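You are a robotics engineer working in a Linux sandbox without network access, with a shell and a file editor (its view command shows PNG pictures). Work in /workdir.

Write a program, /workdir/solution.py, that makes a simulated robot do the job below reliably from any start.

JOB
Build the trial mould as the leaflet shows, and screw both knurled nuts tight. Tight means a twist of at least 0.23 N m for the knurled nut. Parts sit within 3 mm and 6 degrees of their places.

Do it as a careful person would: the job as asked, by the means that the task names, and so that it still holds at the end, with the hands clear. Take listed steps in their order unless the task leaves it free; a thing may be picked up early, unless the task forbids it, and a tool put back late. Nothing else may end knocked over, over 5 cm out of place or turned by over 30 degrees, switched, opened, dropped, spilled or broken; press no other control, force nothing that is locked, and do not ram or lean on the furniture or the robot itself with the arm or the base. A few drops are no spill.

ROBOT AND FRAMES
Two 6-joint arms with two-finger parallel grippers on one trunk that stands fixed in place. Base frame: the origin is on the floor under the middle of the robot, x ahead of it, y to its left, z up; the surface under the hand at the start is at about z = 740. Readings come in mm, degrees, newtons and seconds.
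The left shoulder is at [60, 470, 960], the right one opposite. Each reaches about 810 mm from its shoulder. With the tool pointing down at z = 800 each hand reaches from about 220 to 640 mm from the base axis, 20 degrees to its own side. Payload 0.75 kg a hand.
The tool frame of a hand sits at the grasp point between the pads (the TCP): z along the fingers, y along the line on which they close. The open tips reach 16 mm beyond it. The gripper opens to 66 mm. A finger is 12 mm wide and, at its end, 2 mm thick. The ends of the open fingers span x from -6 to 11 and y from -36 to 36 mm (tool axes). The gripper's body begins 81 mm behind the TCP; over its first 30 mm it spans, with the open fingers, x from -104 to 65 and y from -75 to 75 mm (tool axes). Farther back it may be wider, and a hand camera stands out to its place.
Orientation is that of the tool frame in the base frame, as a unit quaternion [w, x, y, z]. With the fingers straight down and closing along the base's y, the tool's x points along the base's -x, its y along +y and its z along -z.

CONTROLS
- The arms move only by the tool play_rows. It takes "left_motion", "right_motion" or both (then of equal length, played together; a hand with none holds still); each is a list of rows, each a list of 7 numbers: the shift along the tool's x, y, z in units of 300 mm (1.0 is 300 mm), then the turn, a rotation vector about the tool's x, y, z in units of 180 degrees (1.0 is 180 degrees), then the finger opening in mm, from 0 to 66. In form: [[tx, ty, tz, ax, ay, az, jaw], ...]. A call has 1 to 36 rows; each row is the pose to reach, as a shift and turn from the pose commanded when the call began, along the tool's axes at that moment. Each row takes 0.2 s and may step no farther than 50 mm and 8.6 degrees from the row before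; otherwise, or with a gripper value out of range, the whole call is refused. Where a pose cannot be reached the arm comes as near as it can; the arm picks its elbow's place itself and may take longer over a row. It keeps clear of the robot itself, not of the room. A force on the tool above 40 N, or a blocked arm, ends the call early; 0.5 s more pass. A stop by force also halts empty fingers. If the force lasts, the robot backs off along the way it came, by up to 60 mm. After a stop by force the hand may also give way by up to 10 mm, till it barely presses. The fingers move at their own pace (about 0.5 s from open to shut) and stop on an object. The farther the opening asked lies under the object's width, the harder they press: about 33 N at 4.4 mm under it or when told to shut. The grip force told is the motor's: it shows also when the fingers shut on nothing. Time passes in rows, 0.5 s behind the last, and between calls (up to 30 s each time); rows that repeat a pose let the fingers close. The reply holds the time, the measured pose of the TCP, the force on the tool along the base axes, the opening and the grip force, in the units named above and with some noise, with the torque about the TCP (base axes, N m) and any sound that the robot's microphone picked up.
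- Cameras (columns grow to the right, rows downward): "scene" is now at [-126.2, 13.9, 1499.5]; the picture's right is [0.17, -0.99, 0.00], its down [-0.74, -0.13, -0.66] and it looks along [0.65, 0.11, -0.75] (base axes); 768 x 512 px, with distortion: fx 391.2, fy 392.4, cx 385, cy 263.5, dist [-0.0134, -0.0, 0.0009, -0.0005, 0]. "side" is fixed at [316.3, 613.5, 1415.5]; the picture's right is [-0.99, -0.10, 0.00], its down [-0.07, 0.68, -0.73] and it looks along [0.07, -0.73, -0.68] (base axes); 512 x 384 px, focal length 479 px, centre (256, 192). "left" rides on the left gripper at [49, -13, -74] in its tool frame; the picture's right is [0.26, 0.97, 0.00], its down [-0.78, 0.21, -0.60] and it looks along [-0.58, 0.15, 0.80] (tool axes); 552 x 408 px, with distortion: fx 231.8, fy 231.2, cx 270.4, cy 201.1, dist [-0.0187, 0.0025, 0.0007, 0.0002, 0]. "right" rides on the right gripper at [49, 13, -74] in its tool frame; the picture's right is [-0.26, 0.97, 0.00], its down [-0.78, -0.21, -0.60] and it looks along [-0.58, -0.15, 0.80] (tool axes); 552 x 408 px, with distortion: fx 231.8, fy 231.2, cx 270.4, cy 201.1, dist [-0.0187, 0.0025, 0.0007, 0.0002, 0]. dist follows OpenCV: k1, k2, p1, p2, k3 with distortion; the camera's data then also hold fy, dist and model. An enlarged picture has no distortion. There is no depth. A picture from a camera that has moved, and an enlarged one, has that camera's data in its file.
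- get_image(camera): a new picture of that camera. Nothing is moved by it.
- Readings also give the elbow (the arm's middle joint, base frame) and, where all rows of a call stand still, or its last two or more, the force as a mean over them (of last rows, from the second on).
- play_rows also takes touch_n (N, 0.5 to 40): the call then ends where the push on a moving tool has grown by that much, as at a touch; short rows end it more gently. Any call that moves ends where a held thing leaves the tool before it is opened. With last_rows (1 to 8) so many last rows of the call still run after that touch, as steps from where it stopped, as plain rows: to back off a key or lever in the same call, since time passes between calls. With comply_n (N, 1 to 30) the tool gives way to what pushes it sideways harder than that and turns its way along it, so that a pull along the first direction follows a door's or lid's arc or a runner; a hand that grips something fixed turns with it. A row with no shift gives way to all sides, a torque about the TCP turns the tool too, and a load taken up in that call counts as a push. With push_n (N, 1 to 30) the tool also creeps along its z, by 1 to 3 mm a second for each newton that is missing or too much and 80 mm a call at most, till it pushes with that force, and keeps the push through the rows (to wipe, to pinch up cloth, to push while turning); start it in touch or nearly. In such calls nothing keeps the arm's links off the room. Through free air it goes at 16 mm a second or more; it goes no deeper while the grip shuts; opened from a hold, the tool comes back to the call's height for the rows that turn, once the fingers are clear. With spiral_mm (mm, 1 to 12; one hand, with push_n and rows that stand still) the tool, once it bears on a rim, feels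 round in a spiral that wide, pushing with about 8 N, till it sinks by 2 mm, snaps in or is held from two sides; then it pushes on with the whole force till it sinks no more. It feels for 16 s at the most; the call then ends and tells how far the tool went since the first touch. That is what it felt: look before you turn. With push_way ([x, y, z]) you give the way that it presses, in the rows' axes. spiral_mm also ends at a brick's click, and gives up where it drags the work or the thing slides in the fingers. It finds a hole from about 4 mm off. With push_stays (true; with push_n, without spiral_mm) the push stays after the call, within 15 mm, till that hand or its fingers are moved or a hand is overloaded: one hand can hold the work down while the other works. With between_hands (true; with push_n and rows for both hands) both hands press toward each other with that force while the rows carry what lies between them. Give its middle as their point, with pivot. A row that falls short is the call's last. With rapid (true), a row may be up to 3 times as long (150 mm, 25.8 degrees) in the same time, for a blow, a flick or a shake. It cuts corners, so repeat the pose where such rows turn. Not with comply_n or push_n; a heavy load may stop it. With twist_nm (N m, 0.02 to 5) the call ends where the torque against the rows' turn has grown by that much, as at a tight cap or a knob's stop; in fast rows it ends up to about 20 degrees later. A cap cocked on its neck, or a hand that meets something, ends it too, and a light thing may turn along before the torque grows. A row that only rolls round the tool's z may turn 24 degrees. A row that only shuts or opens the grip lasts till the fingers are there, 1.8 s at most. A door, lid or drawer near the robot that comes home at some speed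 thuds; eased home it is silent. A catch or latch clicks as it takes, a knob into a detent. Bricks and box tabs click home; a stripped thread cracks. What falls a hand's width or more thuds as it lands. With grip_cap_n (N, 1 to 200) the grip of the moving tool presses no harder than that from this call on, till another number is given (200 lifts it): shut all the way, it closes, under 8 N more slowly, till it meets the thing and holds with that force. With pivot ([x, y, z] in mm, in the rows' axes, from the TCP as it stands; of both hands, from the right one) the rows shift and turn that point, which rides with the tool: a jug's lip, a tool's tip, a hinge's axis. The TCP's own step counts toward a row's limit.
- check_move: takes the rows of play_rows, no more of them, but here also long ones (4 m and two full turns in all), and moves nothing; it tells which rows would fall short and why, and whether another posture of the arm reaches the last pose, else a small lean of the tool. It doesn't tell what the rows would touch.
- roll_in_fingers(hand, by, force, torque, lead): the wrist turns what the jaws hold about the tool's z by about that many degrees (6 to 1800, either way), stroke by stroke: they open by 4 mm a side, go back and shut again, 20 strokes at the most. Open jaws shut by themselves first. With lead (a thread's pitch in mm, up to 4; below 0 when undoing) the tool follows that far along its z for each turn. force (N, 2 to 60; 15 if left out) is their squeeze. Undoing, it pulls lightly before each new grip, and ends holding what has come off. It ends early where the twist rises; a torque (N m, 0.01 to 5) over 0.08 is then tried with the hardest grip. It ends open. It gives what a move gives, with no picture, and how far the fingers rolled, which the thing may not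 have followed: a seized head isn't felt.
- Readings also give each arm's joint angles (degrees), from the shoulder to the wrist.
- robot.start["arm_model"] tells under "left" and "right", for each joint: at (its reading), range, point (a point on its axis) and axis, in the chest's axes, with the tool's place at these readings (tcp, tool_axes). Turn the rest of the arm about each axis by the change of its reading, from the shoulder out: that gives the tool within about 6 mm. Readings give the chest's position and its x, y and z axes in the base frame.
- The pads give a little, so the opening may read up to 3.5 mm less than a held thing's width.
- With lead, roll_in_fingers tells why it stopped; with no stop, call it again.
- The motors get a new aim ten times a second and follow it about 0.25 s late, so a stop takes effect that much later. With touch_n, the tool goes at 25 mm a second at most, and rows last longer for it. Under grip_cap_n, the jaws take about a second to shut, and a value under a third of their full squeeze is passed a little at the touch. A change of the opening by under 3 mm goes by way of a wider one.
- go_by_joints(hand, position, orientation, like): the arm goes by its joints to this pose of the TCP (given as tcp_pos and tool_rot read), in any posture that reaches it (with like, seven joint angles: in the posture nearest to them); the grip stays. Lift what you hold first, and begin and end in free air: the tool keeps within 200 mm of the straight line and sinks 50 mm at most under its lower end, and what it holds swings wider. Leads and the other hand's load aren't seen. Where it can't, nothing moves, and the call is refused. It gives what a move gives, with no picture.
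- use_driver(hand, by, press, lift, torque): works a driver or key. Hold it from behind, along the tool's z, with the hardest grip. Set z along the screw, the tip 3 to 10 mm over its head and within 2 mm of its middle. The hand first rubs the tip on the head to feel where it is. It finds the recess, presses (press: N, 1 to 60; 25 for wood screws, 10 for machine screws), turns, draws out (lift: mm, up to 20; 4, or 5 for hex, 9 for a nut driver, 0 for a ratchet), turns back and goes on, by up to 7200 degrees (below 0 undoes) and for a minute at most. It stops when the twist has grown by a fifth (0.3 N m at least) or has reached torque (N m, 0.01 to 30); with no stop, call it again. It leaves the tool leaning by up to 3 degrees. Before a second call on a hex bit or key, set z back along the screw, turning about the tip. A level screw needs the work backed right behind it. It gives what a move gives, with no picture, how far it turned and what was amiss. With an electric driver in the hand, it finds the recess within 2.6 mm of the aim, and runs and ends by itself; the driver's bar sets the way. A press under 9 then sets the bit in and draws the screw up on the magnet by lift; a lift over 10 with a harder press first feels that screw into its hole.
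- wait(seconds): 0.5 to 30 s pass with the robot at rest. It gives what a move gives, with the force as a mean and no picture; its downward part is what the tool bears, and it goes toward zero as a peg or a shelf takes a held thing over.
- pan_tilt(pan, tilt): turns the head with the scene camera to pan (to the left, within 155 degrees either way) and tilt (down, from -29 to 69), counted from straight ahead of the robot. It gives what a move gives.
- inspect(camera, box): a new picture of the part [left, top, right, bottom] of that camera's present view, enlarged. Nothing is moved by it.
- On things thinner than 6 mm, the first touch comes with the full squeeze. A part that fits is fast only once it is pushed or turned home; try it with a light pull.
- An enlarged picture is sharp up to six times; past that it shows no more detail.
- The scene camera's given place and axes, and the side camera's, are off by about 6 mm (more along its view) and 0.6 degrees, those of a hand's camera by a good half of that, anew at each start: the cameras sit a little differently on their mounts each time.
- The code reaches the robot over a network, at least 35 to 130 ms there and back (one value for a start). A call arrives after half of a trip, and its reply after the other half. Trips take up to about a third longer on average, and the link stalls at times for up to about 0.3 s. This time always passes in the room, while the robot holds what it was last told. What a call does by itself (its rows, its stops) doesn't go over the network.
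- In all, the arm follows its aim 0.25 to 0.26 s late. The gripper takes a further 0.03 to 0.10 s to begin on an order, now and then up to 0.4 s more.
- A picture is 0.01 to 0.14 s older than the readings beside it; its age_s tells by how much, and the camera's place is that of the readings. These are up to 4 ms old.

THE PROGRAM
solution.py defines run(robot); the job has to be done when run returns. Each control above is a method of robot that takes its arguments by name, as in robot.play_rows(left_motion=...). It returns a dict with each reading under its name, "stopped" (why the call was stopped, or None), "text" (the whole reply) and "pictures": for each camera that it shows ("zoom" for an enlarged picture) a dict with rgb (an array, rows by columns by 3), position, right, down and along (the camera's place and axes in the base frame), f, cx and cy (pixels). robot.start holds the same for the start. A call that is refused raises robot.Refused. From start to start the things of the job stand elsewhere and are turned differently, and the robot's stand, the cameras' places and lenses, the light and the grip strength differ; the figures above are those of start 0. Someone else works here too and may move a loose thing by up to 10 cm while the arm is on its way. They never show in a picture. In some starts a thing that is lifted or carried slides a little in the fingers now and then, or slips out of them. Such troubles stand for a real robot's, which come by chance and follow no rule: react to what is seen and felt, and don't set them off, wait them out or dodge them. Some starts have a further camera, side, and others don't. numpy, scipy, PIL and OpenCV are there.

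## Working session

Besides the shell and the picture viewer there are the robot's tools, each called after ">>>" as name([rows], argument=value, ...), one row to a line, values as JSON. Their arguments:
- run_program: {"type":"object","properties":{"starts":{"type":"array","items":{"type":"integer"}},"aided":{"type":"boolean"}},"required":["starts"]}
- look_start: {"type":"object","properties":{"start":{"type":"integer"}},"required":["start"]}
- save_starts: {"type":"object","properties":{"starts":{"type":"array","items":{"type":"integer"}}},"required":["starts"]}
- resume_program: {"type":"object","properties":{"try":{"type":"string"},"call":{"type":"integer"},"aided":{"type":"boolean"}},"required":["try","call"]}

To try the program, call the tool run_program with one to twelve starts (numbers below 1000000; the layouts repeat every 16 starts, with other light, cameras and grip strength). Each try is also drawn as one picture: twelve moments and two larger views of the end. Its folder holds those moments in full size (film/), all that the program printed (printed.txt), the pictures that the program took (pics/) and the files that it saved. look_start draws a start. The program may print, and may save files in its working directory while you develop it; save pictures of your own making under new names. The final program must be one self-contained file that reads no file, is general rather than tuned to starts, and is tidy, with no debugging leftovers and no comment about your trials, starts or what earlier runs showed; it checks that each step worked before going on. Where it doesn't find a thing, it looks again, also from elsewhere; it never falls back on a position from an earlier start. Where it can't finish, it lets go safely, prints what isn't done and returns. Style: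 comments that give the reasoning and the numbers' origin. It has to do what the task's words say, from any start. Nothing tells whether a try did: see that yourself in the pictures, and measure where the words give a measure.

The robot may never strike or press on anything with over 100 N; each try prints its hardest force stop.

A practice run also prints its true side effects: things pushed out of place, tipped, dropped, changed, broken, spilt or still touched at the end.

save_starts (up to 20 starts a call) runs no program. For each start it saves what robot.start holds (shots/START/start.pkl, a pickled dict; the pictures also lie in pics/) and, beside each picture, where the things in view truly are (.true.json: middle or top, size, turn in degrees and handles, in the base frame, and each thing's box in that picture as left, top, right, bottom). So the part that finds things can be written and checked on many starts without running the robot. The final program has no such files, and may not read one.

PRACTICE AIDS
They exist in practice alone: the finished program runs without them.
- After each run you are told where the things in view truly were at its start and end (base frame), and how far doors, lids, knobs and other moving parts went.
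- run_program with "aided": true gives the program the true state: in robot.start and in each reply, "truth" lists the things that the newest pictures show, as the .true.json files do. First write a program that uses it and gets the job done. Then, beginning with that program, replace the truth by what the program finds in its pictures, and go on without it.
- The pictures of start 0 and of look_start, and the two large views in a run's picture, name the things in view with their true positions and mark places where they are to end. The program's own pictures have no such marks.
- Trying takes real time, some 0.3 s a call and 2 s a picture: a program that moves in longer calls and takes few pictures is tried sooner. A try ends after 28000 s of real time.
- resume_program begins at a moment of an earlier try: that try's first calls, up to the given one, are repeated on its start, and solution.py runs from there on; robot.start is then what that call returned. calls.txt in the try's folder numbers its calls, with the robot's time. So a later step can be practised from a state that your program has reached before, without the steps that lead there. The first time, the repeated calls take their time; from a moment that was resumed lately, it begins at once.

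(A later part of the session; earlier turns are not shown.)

```bash
cd /workdir; ls; wc -l src/*; ls runs | tail -20
```

```text
dev
pics
runs
shots
solution.py
src
start0
    12 src/00_head.py
    78 src/10_geom.py
    97 src/20_shape.py
   118 src/25_parts.py
   292 src/30_view.py
   177 src/35_find.py
    48 src/40_kin.py
   122 src/42_hand.py
   210 src/50_arm.py
   154 src/55_bench.py
   245 src/60_plan.py
   180 src/65_eyes.py
   329 src/70_hands.py
   198 src/80_job.py
  2260 total
020_start1
021_start1
022_start1
023_start0
023_start2
023_start3
023_start4
023_start6
023_start7
024_start1
024_start12
024_start4
025_start1
026_start10
026_start11
026_start12
026_start5
026_start8
026_start9
027_start4
```

```bash
cd /workdir; cat src/00_head.py src/10_geom.py src/20_shape.py src/25_parts.py
```

```text
"""Builds the trial mould of the leaflet and screws its two nuts tight."""

import collections
import functools
import itertools

import cv2
import numpy as np
from scipy import ndimage
from scipy.linalg import block_diag
from scipy.spatial import ConvexHull
from scipy.spatial.transform import Rotation


# --------------------------------------------------------------------------
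# Frames
# --------------------------------------------------------------------------

def rot(vec):
    """Rotation matrix of a rotation vector (radians)."""
    return cv2.Rodrigues(np.asarray(vec, float).reshape(3))[0]


def rotvec(R):
    return Rotation.from_matrix(R).as_rotvec()


def turn(axis, degrees):
    """Rotation about the x (0), y (1) or z (2) axis."""
    return rot(np.eye(3)[axis] * np.radians(degrees))


def frame(R=None, p=(0, 0, 0)):
    T = np.eye(4)
    if R is not None:
        T[:3, :3] = R
    T[:3, 3] = p
    return T


def upright(x, y, z, yaw=0.0):
    return frame(turn(2, yaw), (x, y, z))


def inv(T):
    return frame(T[:3, :3].T, -T[:3, :3].T @ T[:3, 3])


def apply(T, P):
    return np.asarray(P, float) @ T[:3, :3].T + T[:3, 3]


def shifted(T, d):
    return frame(T[:3, :3], T[:3, 3] + d)


def raised(T, mm):
    return shifted(T, (0, 0, mm))


def nudged(T, step, about):
    """T after a small shift step[:3] and a turn step[3:] about a point."""
    R = rot(step[3:])
    return frame(R @ T[:3, :3], R @ (T[:3, 3] - about) + about + step[:3])


def gap(A, B):
    """The shift (mm) and turn (radians) that lead from pose A to pose B."""
    return np.r_[B[:3, 3] - A[:3, 3], rotvec(B[:3, :3] @ A[:3, :3].T)]


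def yaw_of(T):
    return np.degrees(np.arctan2(T[1, 0], T[0, 0]))


def lean_of(T):
    return np.degrees(np.arccos(np.clip(T[2, 2], -1, 1)))


def wrap(angle, period=360.0):
    return (angle + period / 2) % period - period / 2


def unit(v):
    v = np.asarray(v, float)
    return v / (np.linalg.norm(v, axis=-1, keepdims=True) + 1e-12)


def norm(v):
    return np.linalg.norm(v, axis=-1)


# --------------------------------------------------------------------------
# Shapes: solids that hide things, and the edges that a camera sees of them
# --------------------------------------------------------------------------

def rectangle(x0, x1, y0, y1, z):
    return np.array([(x0, y0, z), (x1, y0, z), (x1, y1, z), (x0, y1, z)], float)


def box(x0, x1, y0, y1, z0, z1):
    return np.vstack([rectangle(x0, x1, y0, y1, z0), rectangle(x0, x1, y0, y1, z1)])


def circle(x, y, r, z, n):
    a = np.arange(n) * 2 * np.pi / n
    return np.c_[x + r * np.cos(a), y + r * np.sin(a), np.full(n, z)]


class Shape:
    """Blocks (two rectangles, joined) and turned pieces (x, y, [(r, z), ...]
    from the bottom up), with further edges: circles (x, y, r, z) and
    rectangles. The top sunk mm of a block hide nothing.
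    """

    SPACING = 0.5                       # mm between the samples of an edge

    def __init__(self, blocks=(), turned=(), circles=(), rectangles=(), sunk=0.0):
        lines, circles, cylinders = [], list(circles), []
        self.barrels, self.planes, self.solids = [], [], list(blocks)
        for corners in [b[i:i + 4] for b in blocks for i in (0, 4)] + list(rectangles):
            lines += zip(corners, np.roll(corners, 1, 0))
        for corners in blocks:
            lines += zip(corners[:4], corners[4:])
            lowered = corners - np.repeat([[0, 0, 0], [0, 0, sunk]], 4, 0)
            self.planes.append(np.unique(ConvexHull(lowered).equations.round(6), axis=0))
        for x, y, profile in turned:
            circles += [(x, y, r, z) for r, z in profile]
            for (r0, z0), (r1, z1) in zip(profile, profile[1:]):
                if z1 > z0:
                    cylinders.append((x, y, min(r0, r1), z0, z1))
                    self.solids.append(np.vstack([circle(x, y, r0, z0, 16),
                                                  circle(x, y, r1, z1, 16)]))
                if r0 == r1:
                    self.barrels.append((x, y, r0, z0, z1))
        edges = [self._line(*ends) for ends in lines] + [self._circle(*c) for c in circles]
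        self.cylinders = np.array(cylinders, float).reshape(-1, 5)
        self.points = np.vstack([p for p, _ in edges])
        self.tangents = np.vstack([t for _, t in edges])
        self.corners = np.vstack(self.solids)
        self.low, self.high = self.corners.min(0), self.corners.max(0)
        self.middle = (self.low + self.high) / 2
        self.radius = norm(self.corners - self.middle).max()

    def _line(self, a, b):
        a, b = np.array(a, float), np.array(b, float)
        n = max(2, int(norm(b - a) / self.SPACING))
        s = (np.arange(n) + 0.5) / n
        return a + s[:, None] * (b - a), np.tile(unit(b - a), (n, 1))

    def _circle(self, x, y, r, z):
        points = circle(x, y, r, z, max(24, int(2 * np.pi * r / self.SPACING)))
        return points, np.cross([0, 0, 1], points - (x, y, z)) / r

    def edges(self, eye):
        """Edge samples and their tangents, with the cylinders' outlines as
        they are seen from eye."""
        edges = [(self.points, self.tangents)]
        for x, y, r, z0, z1 in self.barrels:
            d = np.hypot(eye[0] - x, eye[1] - y)
            if d > 1.05 * r:
                towards = np.arctan2(eye[1] - y, eye[0] - x)
                for a in towards + np.array([1, -1]) * np.arccos(r / d):
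                    p = (x + r * np.cos(a), y + r * np.sin(a))
                    edges.append(self._line(p + (z0,), p + (z1,)))
        return np.vstack([p for p, _ in edges]), np.vstack([t for _, t in edges])

    def hides(self, P, eye, grow):
        """Which of the points P lie behind a solid grown by so many mm."""
        D = eye - P
        D = np.where(np.abs(D) < 1e-9, 1e-9, D)
        hidden = np.zeros(len(P), bool)
        for planes in self.planes:
            rate = D @ planes[:, :3].T + 1e-9
            cross = (grow - planes[:, 3] - P @ planes[:, :3].T) / rate
            hidden |= np.where(rate < 0, cross, 0).max(1) < np.where(rate > 0, cross, 1).min(1)
        for x, y, r, z0, z1 in self.cylinders:
            Q = P[:, :2] - (x, y)
            dd = (D[:, :2] ** 2).sum(1)
            mid = -(Q * D[:, :2]).sum(1) / dd
            half = mid ** 2 - ((Q ** 2).sum(1) - (r + grow) ** 2) / dd
            half = np.sqrt(np.maximum(half, 0))
            a, b = (z0 - grow - P[:, 2]) / D[:, 2], (z1 + grow - P[:, 2]) / D[:, 2]
            enter = np.maximum(mid - half, np.minimum(a, b))
            leave = np.minimum(mid + half, np.maximum(a, b))
            hidden |= np.maximum(enter, 0) < np.minimum(leave, 1)
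        return hidden


# --------------------------------------------------------------------------
# The parts. Sizes in mm, measured in enlarged pictures; each shape's origin is
# the middle of its underside.
# --------------------------------------------------------------------------

TABLE = 740.0
BOTH = (1, -1)
PILLAR = 50.0               # the pillars stand this far from the middle, along x
PILLARS = [(s * PILLAR, 0, 0) for s in BOTH]
GUIDE_PIN = 16.0            # the springs' pins, along y
EJECTOR_PIN = 21.0          # the ejector's pins and the inserts' pockets, along x


def slab(length, width, height):
    return box(-length / 2, length / 2, -width / 2, width / 2, 0, height)


SHAPES = {
    "base": Shape(
        [slab(176, 84, 15)],
        [(s * PILLAR, 0, [(4.9, 16), (4.9, 94), (4, 94), (4, 109.7), (3.4, 110.8)]) for s in BOTH]
        + [(0, s * GUIDE_PIN, [(3.7, 16), (3.7, 43.6), (3, 44.4)]) for s in BOTH]
        + [(s * PILLAR, -s * 19, [(2.2, 16), (2.2, 22)]) for s in BOTH]),
    "ejector": Shape(
        [slab(70, 50, 11.7)],
        [(s * EJECTOR_PIN, 0, [(2.4, 11.7), (2.4, 58.5), (1.6, 59.5)]) for s in BOTH],
        [(0, s * GUIDE_PIN, 4.6, 11.7) for s in BOTH]),
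    "spring": Shape([], [(0, 0, [(7.1, 0.5), (7.1, 18.6)])], [(0, 0, 5.1, 18.6)]),
    "riser": Shape([slab(26, 56, 32)], [],
                   [(0, y, r, z) for y, r in ((-19, 3.6), (0, 5.5), (19, 3.6)) for z in (0, 32)]),
    "core": Shape(
        [slab(128, 56, 18)], [], [(s * PILLAR, 0, 5.3, 18) for s in BOTH],
        [rectangle(-13.3, 13.3, -15.3, 15.3, 18) + (s * EJECTOR_PIN, 0, 0) for s in BOTH]),
    "insert": Shape([slab(26, 30, 19.5)], [], [(0, 0, 3.7, 0), (0, 0, 3.7, 17)],
                    [rectangle(-11, 11, -12.6, 12.6, 19.5)], sunk=2.5),
    "cavity": Shape([slab(128, 56, 20)], [],
                    [(s * PILLAR, 0, 8.2, 20) for s in BOTH] + [(0, 0, 5.2, 20)]),
    "bush": Shape([], [(0, 0, [(7.9, 0.6), (7.9, 15.8), (11.9, 15.8), (11.9, 25.7)])],
                  [(0, 0, 5.3, 0.6), (0, 0, 5.3, 26)]),
    "sprue": Shape([], [(0, 0, [(4.9, 0.6), (4.9, 15.5), (11.8, 15.5), (11.8, 29), (11, 29.7)])],
                   [(0, 0, 7, 29.7)]),
    "ring": Shape([], [(0, 0, [(24.9, 0), (24.9, 10.4)])], [(0, 0, 12.7, 10.4)]),
    "nut": Shape([], [(0, 0, [(8.2, 0), (8.2, 7), (13.9, 7), (13.9, 16.6)])],
                 [(0, 0, 4, 0), (0, 0, 4, 16.6)]),
    "block": Shape([slab(40, 40, 19)], [], [(0, 0, 5.5, 19)]),
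}
TALLEST = 60.0              # of the loose parts
PILLAR_TOP = 111.0
TIGHT, JUST_TIGHT = 0.34, 0.26      # N m: half more than the 0.23 asked, and 0.03 more
WEIGHTS = collections.defaultdict(lambda: 0.3, ejector=1.0, riser=3.0, core=3.3, cavity=3.3)
FINISHED = Shape([slab(176, 84, 16), slab(128, 56, 97), slab(128, 28, 113)])

# How a part that has slipped may come to rest, besides upright: turned about its
# x (0) or y (1) axis by so many degrees. The odd angles are for a part that lies
# on both its rims.
FALLS = {
    "spring": [(1, 90)],
    "riser": [(0, 90), (1, 90)],
    "insert": [(0, 90), (1, 90), (1, 180)],
    "bush": [(1, 76), (1, 90), (1, 180)],
    "sprue": [(1, 66), (1, 90), (1, 180)],
    "nut": [(1, 51), (1, 90), (1, 180)],
}


def resting(shape, R):
    """The pose of a shape in the attitude R on level ground, its middle over the origin."""
    return frame(R, np.r_[-(R @ shape.middle)[:2], -(shape.corners @ R[2]).min()])


def rests_of(kind):
    return [np.eye(4)] + [resting(SHAPES[kind], turn(*fall)) for fall in FALLS.get(kind, [])]


# The leaflet's steps. A part's seat is given on the part that locates it; entry
# is the height over the seat at which it first meets pins or the rim of a hole.
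Step = collections.namedtuple("Step", "kind on seat entry")
STEPS = (
    [Step("ejector", "base", (0, 0, 16), 28.5)]
    + [Step("spring", "base", (0, s * GUIDE_PIN, 28), 16.5) for s in BOTH]
    + [Step("riser", "base", (s * PILLAR, 0, 16), 95) for s in BOTH]
    + [Step("core", "base", (0, 0, 48), 63)]
    + [Step("insert", "core", (s * EJECTOR_PIN, 0, 8), 19.5) for s in BOTH]
    + [Step("cavity", "base", (0, 0, 66), 45)]
    + [Step("bush", "base", (s * PILLAR, 0, 70), 41) for s in BOTH]
    + [Step("sprue", "cavity", (0, 0, 4.5), 15.5)]
    + [Step("ring", "sprue", (0, 0, 15.5), 14.5)]
    + [Step("nut", "base", (s * PILLAR, 0, 96), 15) for s in BOTH])

# Colours as logarithms of their ratio to the table's, which takes out light and
# colour cast: brightness, red over green, green over blue; then their spreads.
STEEL = np.array([[-0.1, -0.02, -0.05], [0.4, 0.035, 0.03]])
BLACK = np.array([[-1.0, -0.04, -0.09], [0.5, 0.08, 0.1]])
RED = np.array([[-0.8, 1.0, 0.08], [0.6, 0.35, 0.18]])
BLUE = np.array([[-0.75, -0.3, -0.55], [0.6, 0.2, 0.27]])
BRASS = np.array([[-0.45, 0.17, 0.56], [0.7, 0.07, 0.25]])
COPPER = np.array([[-0.5, 0.46, 0.42], [0.7, 0.14, 0.2]])
TAN = np.array([[-0.25, 0.24, 0.36], [0.6, 0.08, 0.14]])

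# For each kind: its name, how many there are, its colour, and the turn after
# which it looks the same again (0 for round things).
Kind = collections.namedtuple("Kind", "name count colour period")
KINDS = {
    "cavity": Kind("cavity plate", 1, BRASS, 180),
    "core": Kind("core plate", 1, STEEL, 180),
    "base": Kind("base plate", 1, STEEL, 180),
    "ejector": Kind("ejector plate", 1, RED, 180),
    "riser": Kind("riser block", 2, BLACK, 180),
    "ring": Kind("locating ring", 1, BLACK, 0),
    "block": Kind("wooden block", 1, TAN, 90),
    "insert": Kind("copper insert", 2, COPPER, 180),
    "nut": Kind("knurled nut", 2, BLACK, 0),
    "bush": Kind("guide bush", 2, BRASS, 0),
    "spring": Kind("return spring", 2, BLUE, 0),
    "sprue": Kind("sprue bush", 1, STEEL, 0),
}
```

```bash
cd /workdir; cat src/30_view.py src/35_find.py src/40_kin.py
```

```text
# --------------------------------------------------------------------------
# Pictures, and fitting shapes to their edges
# --------------------------------------------------------------------------

class Body:
    """A shape at a pose. It hides what lies within margin mm behind it; just
    under zero lets a solid's own front edges, and those it touches, show."""

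    def __init__(self, shape, pose, margin=-0.25):
        self.shape, self.pose, self.margin = shape, pose, margin

    @property
    def place(self):
        return self.pose[:3, 3]

    @property
    def middle(self):
        return apply(self.pose, self.shape.middle)


def told_pose(picture):
    """The camera's pose as the robot reports it (rounded, so made square)."""
    u, _, vt = np.linalg.svd(np.c_[picture["right"], picture["down"], picture["along"]])
    return frame(u @ vt, picture["position"])


class Lens:
    """A camera's pose and its mapping of points to pixels."""

    def __init__(self, picture, pose):
        self.pose = pose
        self.f = np.array([picture["f"], picture.get("fy", picture["f"])], float)
        self.centre = np.array([picture["cx"], picture["cy"]], float) - PIXEL_MIDDLE
        self.dist = np.array(picture.get("dist", np.zeros(5)), float)
        self.size = np.array(picture["rgb"].shape[1::-1])

    @property
    def eye(self):
        return self.pose[:3, 3]

    def project(self, X):
        C = (np.asarray(X, float) - self.eye) @ self.pose[:3, :3]
        z = np.maximum(C[..., 2], 1e-3)
        # Far outside the picture the lens polynomial would fold back into it.
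        x, y = np.clip(C[..., 0] / z, -2.5, 2.5), np.clip(C[..., 1] / z, -2.5, 2.5)
        k1, k2, p1, p2, k3 = self.dist
        r2 = x * x + y * y
        k = 1 + r2 * (k1 + r2 * (k2 + r2 * k3))
        xy = np.stack([x * k + 2 * p1 * x * y + p2 * (r2 + 2 * x * x),
                       y * k + p1 * (r2 + 2 * y * y) + 2 * p2 * x * y], -1)
        return xy * self.f + self.centre

    def inside(self, uv, border=2):
        return ((uv >= border) & (uv <= self.size - 1 - border)).all(-1)

    def scale(self, X):
        """Pixels per mm at the points X."""
        return self.f[0] / np.maximum((X - self.eye) @ self.pose[:3, 2], 1.0)


PIXEL_MIDDLE = 0.5


class View(Lens):
    """A picture with its camera."""

    WAYS = 8                # directions of edges that are told apart
    FAINT = 2.0             # grey levels per pixel that count as half an edge

    def __init__(self, picture, pose):
        super().__init__(picture, pose)
        self.rgb = picture["rgb"]
        self.smooth = cv2.GaussianBlur(self.rgb.astype(np.float32), (0, 0), 0.8)
        self._maps = {}

    def colours(self, uv):
        uv = np.asarray(uv, np.float32)
        flat = uv.reshape(-1, 2)
        # remap takes no more than 32767 rows or columns.
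        rows = np.resize(flat, (len(flat) // 1000 + 1, 1000, 2))
        got = cv2.remap(self.smooth, rows, None, cv2.INTER_LINEAR,
                        borderMode=cv2.BORDER_REPLICATE)
        return got.reshape(-1, 3)[:len(flat)].reshape(uv.shape[:-1] + (3,))

    def edge_maps(self, slack):
        """For each direction, how surely an edge runs within slack pixels."""
        if slack not in self._maps:
            if slack == 0:
                gx = cv2.Sobel(self.smooth, cv2.CV_32F, 1, 0) / 8
                gy = cv2.Sobel(self.smooth, cv2.CV_32F, 0, 1) / 8
                xx, xy, yy = (gx * gx).mean(2), (gx * gy).mean(2), (gy * gy).mean(2)
                across = [np.sqrt(np.maximum(
                    xx * np.cos(a) ** 2 + xy * np.sin(2 * a) + yy * np.sin(a) ** 2, 0))
                    for a in np.arange(self.WAYS, dtype=np.float32) * np.pi / self.WAYS]
                maps = [np.maximum(across[i] - 1.5 * across[i - self.WAYS // 2], 0) ** 2
                        for i in range(self.WAYS)]
                maps = [m / (m + self.FAINT ** 2) for m in maps]
            else:
                disc = cv2.getStructuringElement(cv2.MORPH_ELLIPSE, (2 * slack + 1,) * 2)
                maps = [cv2.GaussianBlur(cv2.dilate(m, disc), (0, 0), 0.6 * slack)
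                        for m in self.edge_maps(0)]
            self._maps[slack] = np.array(maps)
        return self._maps[slack]

    def edge_score(self, uv, normals, slack):
        """How surely there are edges at uv that run across these normals."""
        way = np.rint(np.arctan2(normals[..., 1], normals[..., 0])
                      * self.WAYS / np.pi).astype(int) % self.WAYS
        at = np.clip(np.rint(uv).astype(int), 0, self.size - 1)
        return self.edge_maps(slack)[way, at[..., 1], at[..., 0]]

    def edges_near(self, uv, normals, reach):
        """Offsets along the normals, and strengths from 0 to 1, of the four
        clearest edges within reach pixels of each point."""
        steps = np.arange(-reach - 2, reach + 2.5, 1.0)
        along = np.c_[-normals[:, 1], normals[:, 0]]
        line = uv[:, None] + steps[:, None] * normals[:, None]
        profile = sum(self.colours(line + s * along[:, None]) for s in (-1.2, 0, 1.2)) / 3
        slope = np.sqrt(((profile[:, 2:] - profile[:, :-2]) ** 2).mean(2)) / 2
        a, b, c = slope[:, :-2], slope[:, 1:-1], slope[:, 2:]
        peak = np.where((b >= a) & (b > c), b, 0)
        where = steps[2:-2] + np.clip((c - a) / (2 * (2 * b - a - c) + 1e-6), -0.5, 0.5)
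        best = np.argsort(-peak, 1)[:, :4]
        peak = np.take_along_axis(peak, best, 1)
        # Sharpening leaves faint echoes beside a strong edge.
        sure = peak ** 2 / (peak ** 2 + self.FAINT ** 2 + (0.25 * peak[:, :1]) ** 2)
        return np.take_along_axis(where, best, 1), sure


def hidden_by(bodies, X, eye):
    """Which of the points X are hidden from eye by any of the bodies."""
    hidden = np.zeros(len(X), bool)
    if len(X):
        rays, lengths = unit(X - eye), norm(X - eye)
        for body in bodies:
            to = body.middle - eye
            ahead = np.clip(rays @ to, 0, lengths)
            near = norm(to - ahead[:, None] * rays) < body.shape.radius + body.margin + 1
            near &= ~hidden
            if near.any():
                back = inv(body.pose)
                hidden[near] = body.shape.hides(apply(back, X[near]), apply(back, eye),
                                                body.margin)
    return hidden


class Trace:
    """The edges of a body that a view should show, about 3 pixels apart."""

    def __init__(self, view, body, others):
        self.view, self.body = view, body
        P, T = body.shape.edges(apply(inv(body.pose), view.eye))
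        X = apply(body.pose, P)
        uv = view.project(X)
        length = norm(view.project(apply(body.pose, P + Shape.SPACING * T)) - uv)
        length = np.minimum(length, 3.0) * view.inside(uv, 4)
        keep = np.diff(np.floor(np.cumsum(length) / 3.0), prepend=0) > 0
        solid = Body(body.shape, body.pose)
        keep[keep] = ~hidden_by([solid] + [b for b in others if b is not body],
                                X[keep], view.eye)
        self.P, self.T = P[keep], T[keep]

    def __len__(self):
        return len(self.P)

    def pixels(self):
        """The samples' places in space and in the picture, and their normals."""
        X = apply(self.body.pose, self.P)
        uv = self.view.project(X)
        t = unit(self.view.project(apply(self.body.pose, self.P + 0.1 * self.T)) - uv)
        return X, uv, np.c_[t[:, 1], -t[:, 0]]

    def motion(self, about):
        """Pixels moved per mm and per radian of the body's motion: N x 2 x 6."""
        X, uv, _ = self.pixels()
        J = np.stack([(self.view.project(X + 0.05 * e) - uv) / 0.05 for e in np.eye(3)], -1)
        return np.concatenate([J, np.cross((X - about)[:, None], J)], -1)

    def agreement(self):
        """For each sample, how surely the picture has an edge there."""
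        if not len(self):
            return np.zeros(0)
        X, uv, normals = self.pixels()
        # A pixel's blur, and 0.3 mm for the chamfers that the shapes leave out.
        slack = np.hypot(0.9, 0.3 * self.view.scale(X))[:, None]
        where, sure = self.view.edges_near(uv, normals, int(2 * slack.max()) + 1)
        return (sure * np.exp(-0.5 * (where / slack) ** 4)).max(1)


def agreement(views, bodies, others):
    """The share of the bodies' edges that the views show, and their number."""
    found = np.concatenate([[]] + [Trace(v, b, others).agreement()
                                   for v in views for b in bodies])
    return (found.mean() if len(found) else 0.0), len(found)


class Free:
    """Bodies and views that a fit may move as one. spread is how far off they
    may be: three shifts (mm) and three turns (degrees) about a point, along
    the given axes; or a covariance of these, in mm and radians."""

    def __init__(self, members, about, spread, axes=np.eye(3)):
        self.members, self.about = members, np.array(about, float)
        if np.ndim(spread) == 2:
            self.basis = np.linalg.cholesky(spread)
        else:
            self.basis = np.kron(np.eye(2), axes) * np.r_[spread[:3], np.radians(spread[3:])]
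        self.moved = np.zeros(6)        # in units of the spread

    def sign(self, trace):
        return (any(m is trace.body for m in self.members)
                - any(m is trace.view for m in self.members))

    def move(self, by):
        self.moved += by
        step = self.basis @ by
        for member in self.members:
            member.pose = nudged(member.pose, step, self.about)
        self.about = self.about + step[:3]


def coarse_fit(traces, free, slack, tries=3000):
    """Moves free to where most edges agree, out of many poses drawn from
    within twice its spread; slack is the finest step, in pixels."""
    traces = [t for t in traces if len(t)]
    stride = max(1, sum(map(len, traces)) // 400)
    parts = []
    for t in traces:
        _, uv, normals = t.pixels()
        J = free.sign(t) * t.motion(free.about) @ free.basis
        parts.append((t.view, uv[::stride], normals[::stride], J[::stride]))
    if not parts:
        return
    travel = np.sqrt(np.mean(np.concatenate([J for *_, J in parts]) ** 2, (0, 1)) * 2).max()
    random = np.random.default_rng(0)
    best, width = np.zeros((1, 6)), 2.0
    # Each round keeps the best few, and looks closer around them.
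    while True:
        loose = max(slack, min(int(width * travel / 8), 8))
        poses = best[np.arange(tries) % len(best)] + random.uniform(-width, width, (tries, 6))
        poses[:len(best)] = best
        score = sum(view.edge_score(uv + np.einsum("nik,tk->tni", J, poses), normals,
                                    loose).sum(1) for view, uv, normals, J in parts)
        score = score / sum(len(uv) for _, uv, *_ in parts) - 0.002 * (poses ** 2).sum(1)
        best = poses[np.argsort(-score)[:12]]
        if width * travel < 3 * slack:
            break
        width /= 2.5
    free.move(best[0])


def fine_fit(pairs, frees, others, slack=1.5):
    """Least squares on the edges of the (view, body) pairs, which lie within
    about slack mm of their places. Returns the spread that is left, as a
    covariance in units of the frees' own."""
    unknowns = 6 * len(frees)
    weight = np.eye(unknowns)
    for mm in (slack, slack / 2, slack / 4, 0.2):
        traces = [t for t in (Trace(v, b, others) for v, b in pairs) if len(t)]
        if not traces:
            break
        rows, wheres, sures, widths, noises = [], [], [], [], []
        for t in traces:
            X, uv, normals = t.pixels()
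            scale = t.view.scale(X)
            width = np.hypot(0.7, mm * scale)
            where, sure = t.view.edges_near(uv, normals, int(2.5 * np.median(width)) + 2)
            J = np.zeros((len(t), unknowns))
            for i, free in enumerate(frees):
                if free.sign(t):
                    J[:, 6 * i:6 * i + 6] = free.sign(t) * np.einsum(
                        "ni,nik->nk", normals, t.motion(free.about)) @ free.basis
            rows.append(J), wheres.append(where), sures.append(sure), widths.append(width)
            # Neighbouring samples err alike, so each counts as a coarse one.
            noises.append(np.hypot(1.0, 0.4 * scale))
        J, where, sure = np.vstack(rows), np.vstack(wheres), np.vstack(sures)
        width, noise = np.concatenate(widths)[:, None], np.concatenate(noises)
        moved = np.concatenate([f.moved for f in frees])
        step = np.zeros(unknowns)
        for _ in range(8):
            # Each edge found pulls by its chance of being the true one.
            chance = sure * np.exp(-0.5 * ((where - (J @ step)[:, None]) / width) ** 2)
            total = chance.sum(1) + 1e-9
            aim = (chance * where).sum(1) / total
            w = total / (total + 0.3) / noise ** 2
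            weight = (J.T * w) @ J + np.eye(unknowns)
            step = np.linalg.solve(weight, (J.T * w) @ aim - moved)
        for i, free in enumerate(frees):
            free.move(step[6 * i:6 * i + 6])
    return np.linalg.inv(weight)


# --------------------------------------------------------------------------
# Finding the parts in the head's picture of the bench
# --------------------------------------------------------------------------

class Part(Body):
    """A thing on the bench. doubt is how far off its place may be (mm)."""

    def __init__(self, kind, pose):
        super().__init__(SHAPES[kind], pose)
        self.kind, self.name = kind, KINDS[kind].name
        self.doubt = 1.0
        self.strayed = False    # found anew, so perhaps not the way up it seems to be

    @property
    def fallen(self):
        return lean_of(self.pose) > 30

    @property
    def top(self):
        return apply(self.pose, self.shape.corners)[:, 2].max()

    @property
    def on_table(self):
        return apply(self.pose, self.shape.corners)[:, 2].min() < TABLE + 5

    def distance(self, points):
        """From the nearest of these points to the box or can that it fits in."""
        Q = np.abs(apply(inv(self.pose), points) - self.shape.middle)
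        half = self.shape.high - self.shape.middle
        if KINDS[self.kind].period == 0:
            Q, half = np.c_[norm(Q[:, :2]), Q[:, 2]], half[1:]
        return norm(np.maximum(Q - half, 0)).min(initial=np.inf)

    def sliding(self, doubt=None):
        """The freedom of a thing that rests on something level."""
        mm = self.doubt if doubt is None else doubt
        is_round = KINDS[self.kind].period == 0 and lean_of(self.pose) % 180 < 1
        degrees = 0 if is_round else np.degrees(mm / self.shape.radius)
        return Free([self], self.middle, np.array([mm, mm, 0, 0, 0, degrees]))


def joined(left, right):
    """One picture from two overlapping enlargements of a camera's view."""
    k = left["f"] / right["f"]
    dx, dy = left["cx"] - k * right["cx"], left["cy"] - k * right["cy"]
    rows, columns = left["rgb"].shape[:2]
    shift = np.array([[k, 0, dx], [0, k, dy]]) + [0, 0, (k - 1) * PIXEL_MIDDLE]
    rgb = cv2.warpAffine(right["rgb"], shift, (int(dx + k * columns), rows),
                         flags=cv2.INTER_CUBIC, borderMode=cv2.BORDER_REPLICATE)
    # Blended, so that the seam makes no edge.
    share = np.clip((columns - 2 - np.arange(columns)) / (columns - dx - 4), 0, 1)[:, None]
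    rgb[:, :columns] = share * left["rgb"] + (1 - share) * rgb[:, :columns]
    return dict(left, rgb=rgb)


def disc(radius):
    return cv2.getStructuringElement(cv2.MORPH_ELLIPSE, (2 * int(radius) + 1,) * 2)


def silhouette(view, bodies, grow=0):
    mask = np.zeros(view.size[::-1], np.uint8)
    for body in bodies:
        for corners in body.shape.solids:
            uv = np.rint(view.project(apply(body.pose, corners))).astype(np.int32)
            cv2.fillConvexPoly(mask, cv2.convexHull(uv), 1)
    return (cv2.dilate(mask, disc(grow)) if grow else mask) > 0


def best_near(view, kind, spot, rest, known):
    """Parts in this attitude near a spot, shifted and turned to where their edges fit."""
    shape, askew = SHAPES[kind], lean_of(rest) % 180 > 1
    reach = 6 + 0.6 * shape.radius
    steps = np.arange(-reach, reach, max(1.5, reach / 20))
    shifts = np.array(list(itertools.product(steps, steps, [0])))
    slack = 1 + int(shape.radius > 30 or view.scale(spot) > 1.5)
    found = []
    for yaw in np.arange(0, 360 if askew else max(KINDS[kind].period, 1),
                         min(15, np.degrees(5 / shape.radius))):
        part = Part(kind, upright(spot[0], spot[1], TABLE, yaw) @ rest)
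        trace = Trace(view, part, [])
        if len(trace) > 10:
            _, uv, normals = (a[::len(trace) // 120 + 1] for a in trace.pixels())
            moved = view.project(part.middle + shifts) - view.project(part.middle)
            score = view.edge_score(uv + moved[:, None], normals, slack).mean(1)
            part.pose = shifted(part.pose, shifts[score.argmax()])
            found.append((score.max(), part))
    best = [part for _, part in sorted(found, key=lambda f: -f[0])[:4 if askew else 2]]
    for part in best:
        # A long part's long edges fit wherever it is along them.
        if shape.radius > 30:
            coarse_fit([Trace(view, part, [])], part.sliding(0.1 * shape.radius), 1, 1500)
        fine_fit([(view, part)], [part.sliding(3)], known, 2.0)
    return best


class Overview(View):
    """The whole bench, about a pixel to the millimetre."""

    def __init__(self, picture, pose):
        super().__init__(picture, pose)
        middle = self.project([(x, y, TABLE) for x in range(370, 600, 4)
                               for y in range(-200, 200, 4)])
        u, v = np.rint(middle[self.inside(middle)]).astype(int).T
        # The table's colour is the commonest one there; the median, taken anew
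        # over the nearer half of the samples, closes in on it.
        logs = np.log(self.smooth + 3)
        r, g, b = logs.transpose(2, 0, 1)
        tint = np.dstack([logs.mean(2), r - g, g - b])
        table = np.median(tint[v, u], 0)
        for _ in range(3):
            off = norm((tint[v, u] - table) * [0.1, 1, 1])
            table = np.median(tint[v, u][off <= np.median(off)], 0)
        self.tint = tint - table
        # Bare table has that tint, shadows included, and no edge runs across it.
        soft = cv2.GaussianBlur(self.tint, (0, 0), 1.2)
        slope = np.hypot(*np.gradient(self.tint[..., 0]))
        even = ((norm(soft[..., 1:]) < 0.03) & (np.abs(soft[..., 0] + 0.15) < 0.4)
                & (slope < 0.035)).astype(np.uint8)
        _, labels = cv2.connectedComponents(cv2.erode(even, disc(1)), connectivity=4)
        counts = np.bincount(labels[v, u], minlength=labels.max() + 1)
        bare = (counts > 0.1 * counts[1:].max())[labels] & (labels > 0)
        self.bare = cv2.dilate(bare.astype(np.uint8), disc(3)) > 0
        self.plain = cv2.dilate(even, disc(2)) > 0
        self.bench = np.zeros_like(even)
        cv2.fillConvexPoly(self.bench, cv2.convexHull(cv2.findNonZero(bare.astype(np.uint8))), 1)

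    def on_level(self, uv, z):
        ray = self.pose[:3, :3] @ np.r_[(uv - self.centre) / self.f, 1]
        return self.eye + ray * (z - self.eye[2]) / ray[2]

    def likeness(self, kind):
        mean, spread = KINDS[kind].colour.astype(np.float32)
        return np.exp(-0.5 * (((self.tint - mean) / spread) ** 4).sum(2))

    def spots(self, kind, likeness, known, count):
        """Places of this kind's colour that have bare table around them."""
        size = SHAPES[kind].high - SHAPES[kind].low
        taken = silhouette(self, known, 3)
        new, width = likeness * ~taken * self.bench, size[:2].min()
        score = (cv2.GaussianBlur(new, (0, 0), 0.3 * width)
                 - cv2.blur(new, (int(3 * size[:2].max()),) * 2))
        around = cv2.blur((self.plain | taken).astype(np.float32), (int(size[0] + 50),) * 2)
        score *= np.clip(around / 0.55, 0, 1) ** 2
        for _ in range(count):
            _, best, _, uv = cv2.minMaxLoc(score)
            if best > 0.08:
                yield self.on_level(np.array(uv), TABLE + min(size[2], 20) / 2)
            cv2.circle(score, uv, int(0.35 * size[:2].sum()), 0, -1)

    def merit(self, part, known, likeness):
        """From 0 to 1: edges where they should be, its colour inside them, and
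        table or other parts around them."""
        edges, _ = agreement([self], [part], known)
        inside, taken = silhouette(self, [part]), silhouette(self, known, 4)
        band = silhouette(self, [part], 12) & ~silhouette(self, [part], 5)
        own = inside & ~taken
        if own.sum() < 0.4 * inside.sum() + 1:
            return 0.0
        colour = min(1, likeness[own].mean() / 0.5)
        apart = 1 - likeness[band & ~taken].sum() / band.sum()
        return edges * colour * apart * min(1, (self.plain | taken)[band].mean() / 0.6)

    def find(self, kind, known, rests, vacant):
        """The best part of this kind that isn't known yet, and its merit. It is
        looked for in these attitudes, where the function vacant allows."""
        likeness, best = self.likeness(kind), (0.0, None)
        for spot in filter(vacant, self.spots(kind, likeness, known, 8)):
            for rest in rests:
                for part in best_near(self, kind, spot, rest, known):
                    # In doubt, it is taken to be upright.
                    merit = self.merit(part, known, likeness) * (0.9 if part.fallen else 1)
                    best = max(best, (merit, part), key=lambda b: b[0])
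            if best[0] > 0.62:
                break
        return best


# --------------------------------------------------------------------------
# The arms' geometry, worked out from robot.start["arm_model"]. Joint angles
# are in degrees and counted as on the right arm: swing, shoulder, elbow,
# forearm roll, wrist, tool roll.
# --------------------------------------------------------------------------

UPPER_ARM, FOREARM, HAND = 305.87, 299.98, 199.75
ELBOW_STRAIGHT = 11.22
TOOL_IN_LINK = np.array([[0, 0, 1], [0, 1, 0], [-1, 0, 0]], float)
DOWN = np.diag([-1.0, 1.0, -1.0])       # the tool upright, closing along y


def forward(shoulder, q):
    """The tool's pose at these joint angles."""
    swing = turn(2, q[0])
    upper = swing @ turn(1, q[1] - 90 + ELBOW_STRAIGHT)
    fore = swing @ turn(1, q[1] + q[2] - 90)
    link = fore @ turn(0, q[3]) @ turn(1, q[4]) @ turn(0, q[5])
    return frame(link @ TOOL_IN_LINK, shoulder + UPPER_ARM * upper[:, 0]
                 + FOREARM * fore[:, 0] + HAND * link[:, 0])


def stretch(shoulder, T):
    """How far the wrist is from the shoulder; 606 mm is a straight arm."""
    return norm(T[:3, 3] - HAND * T[:3, 2] - shoulder)


def inverse(shoulder, T):
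    """The joint angles, elbow up, that come nearest to a pose of the tool."""
    x, y, z = T[:3, 3] - HAND * T[:3, 2] - shoulder
    bend = np.arccos(np.clip((x * x + y * y + z * z - UPPER_ARM ** 2 - FOREARM ** 2)
                             / (2 * UPPER_ARM * FOREARM), -1, 1))
    rise = np.arctan2(z, np.hypot(x, y)) + np.arctan2(
        FOREARM * np.sin(bend), UPPER_ARM + FOREARM * np.cos(bend))
    swing = np.arctan2(y, x)
    fore = turn(2, np.degrees(swing)) @ turn(1, np.degrees(bend - rise))
    M = fore.T @ T[:3, :3] @ TOOL_IN_LINK.T
    q = np.degrees([swing, -rise, bend, np.arctan2(M[1, 0], -M[2, 0]),
                    np.arccos(np.clip(M[0, 0], -1, 1)), np.arctan2(M[0, 1], M[0, 2])])
    return q + [0, 90 - ELBOW_STRAIGHT, ELBOW_STRAIGHT, 0, 0, 0]


def jacobian(shoulder, q):
    """The tool's shift (mm) and turn (radians) per degree of each joint."""
    T = forward(shoulder, q)
    return np.stack([gap(T, forward(shoulder, q + 0.01 * e)) / 0.01 for e in np.eye(6)], 1)
```

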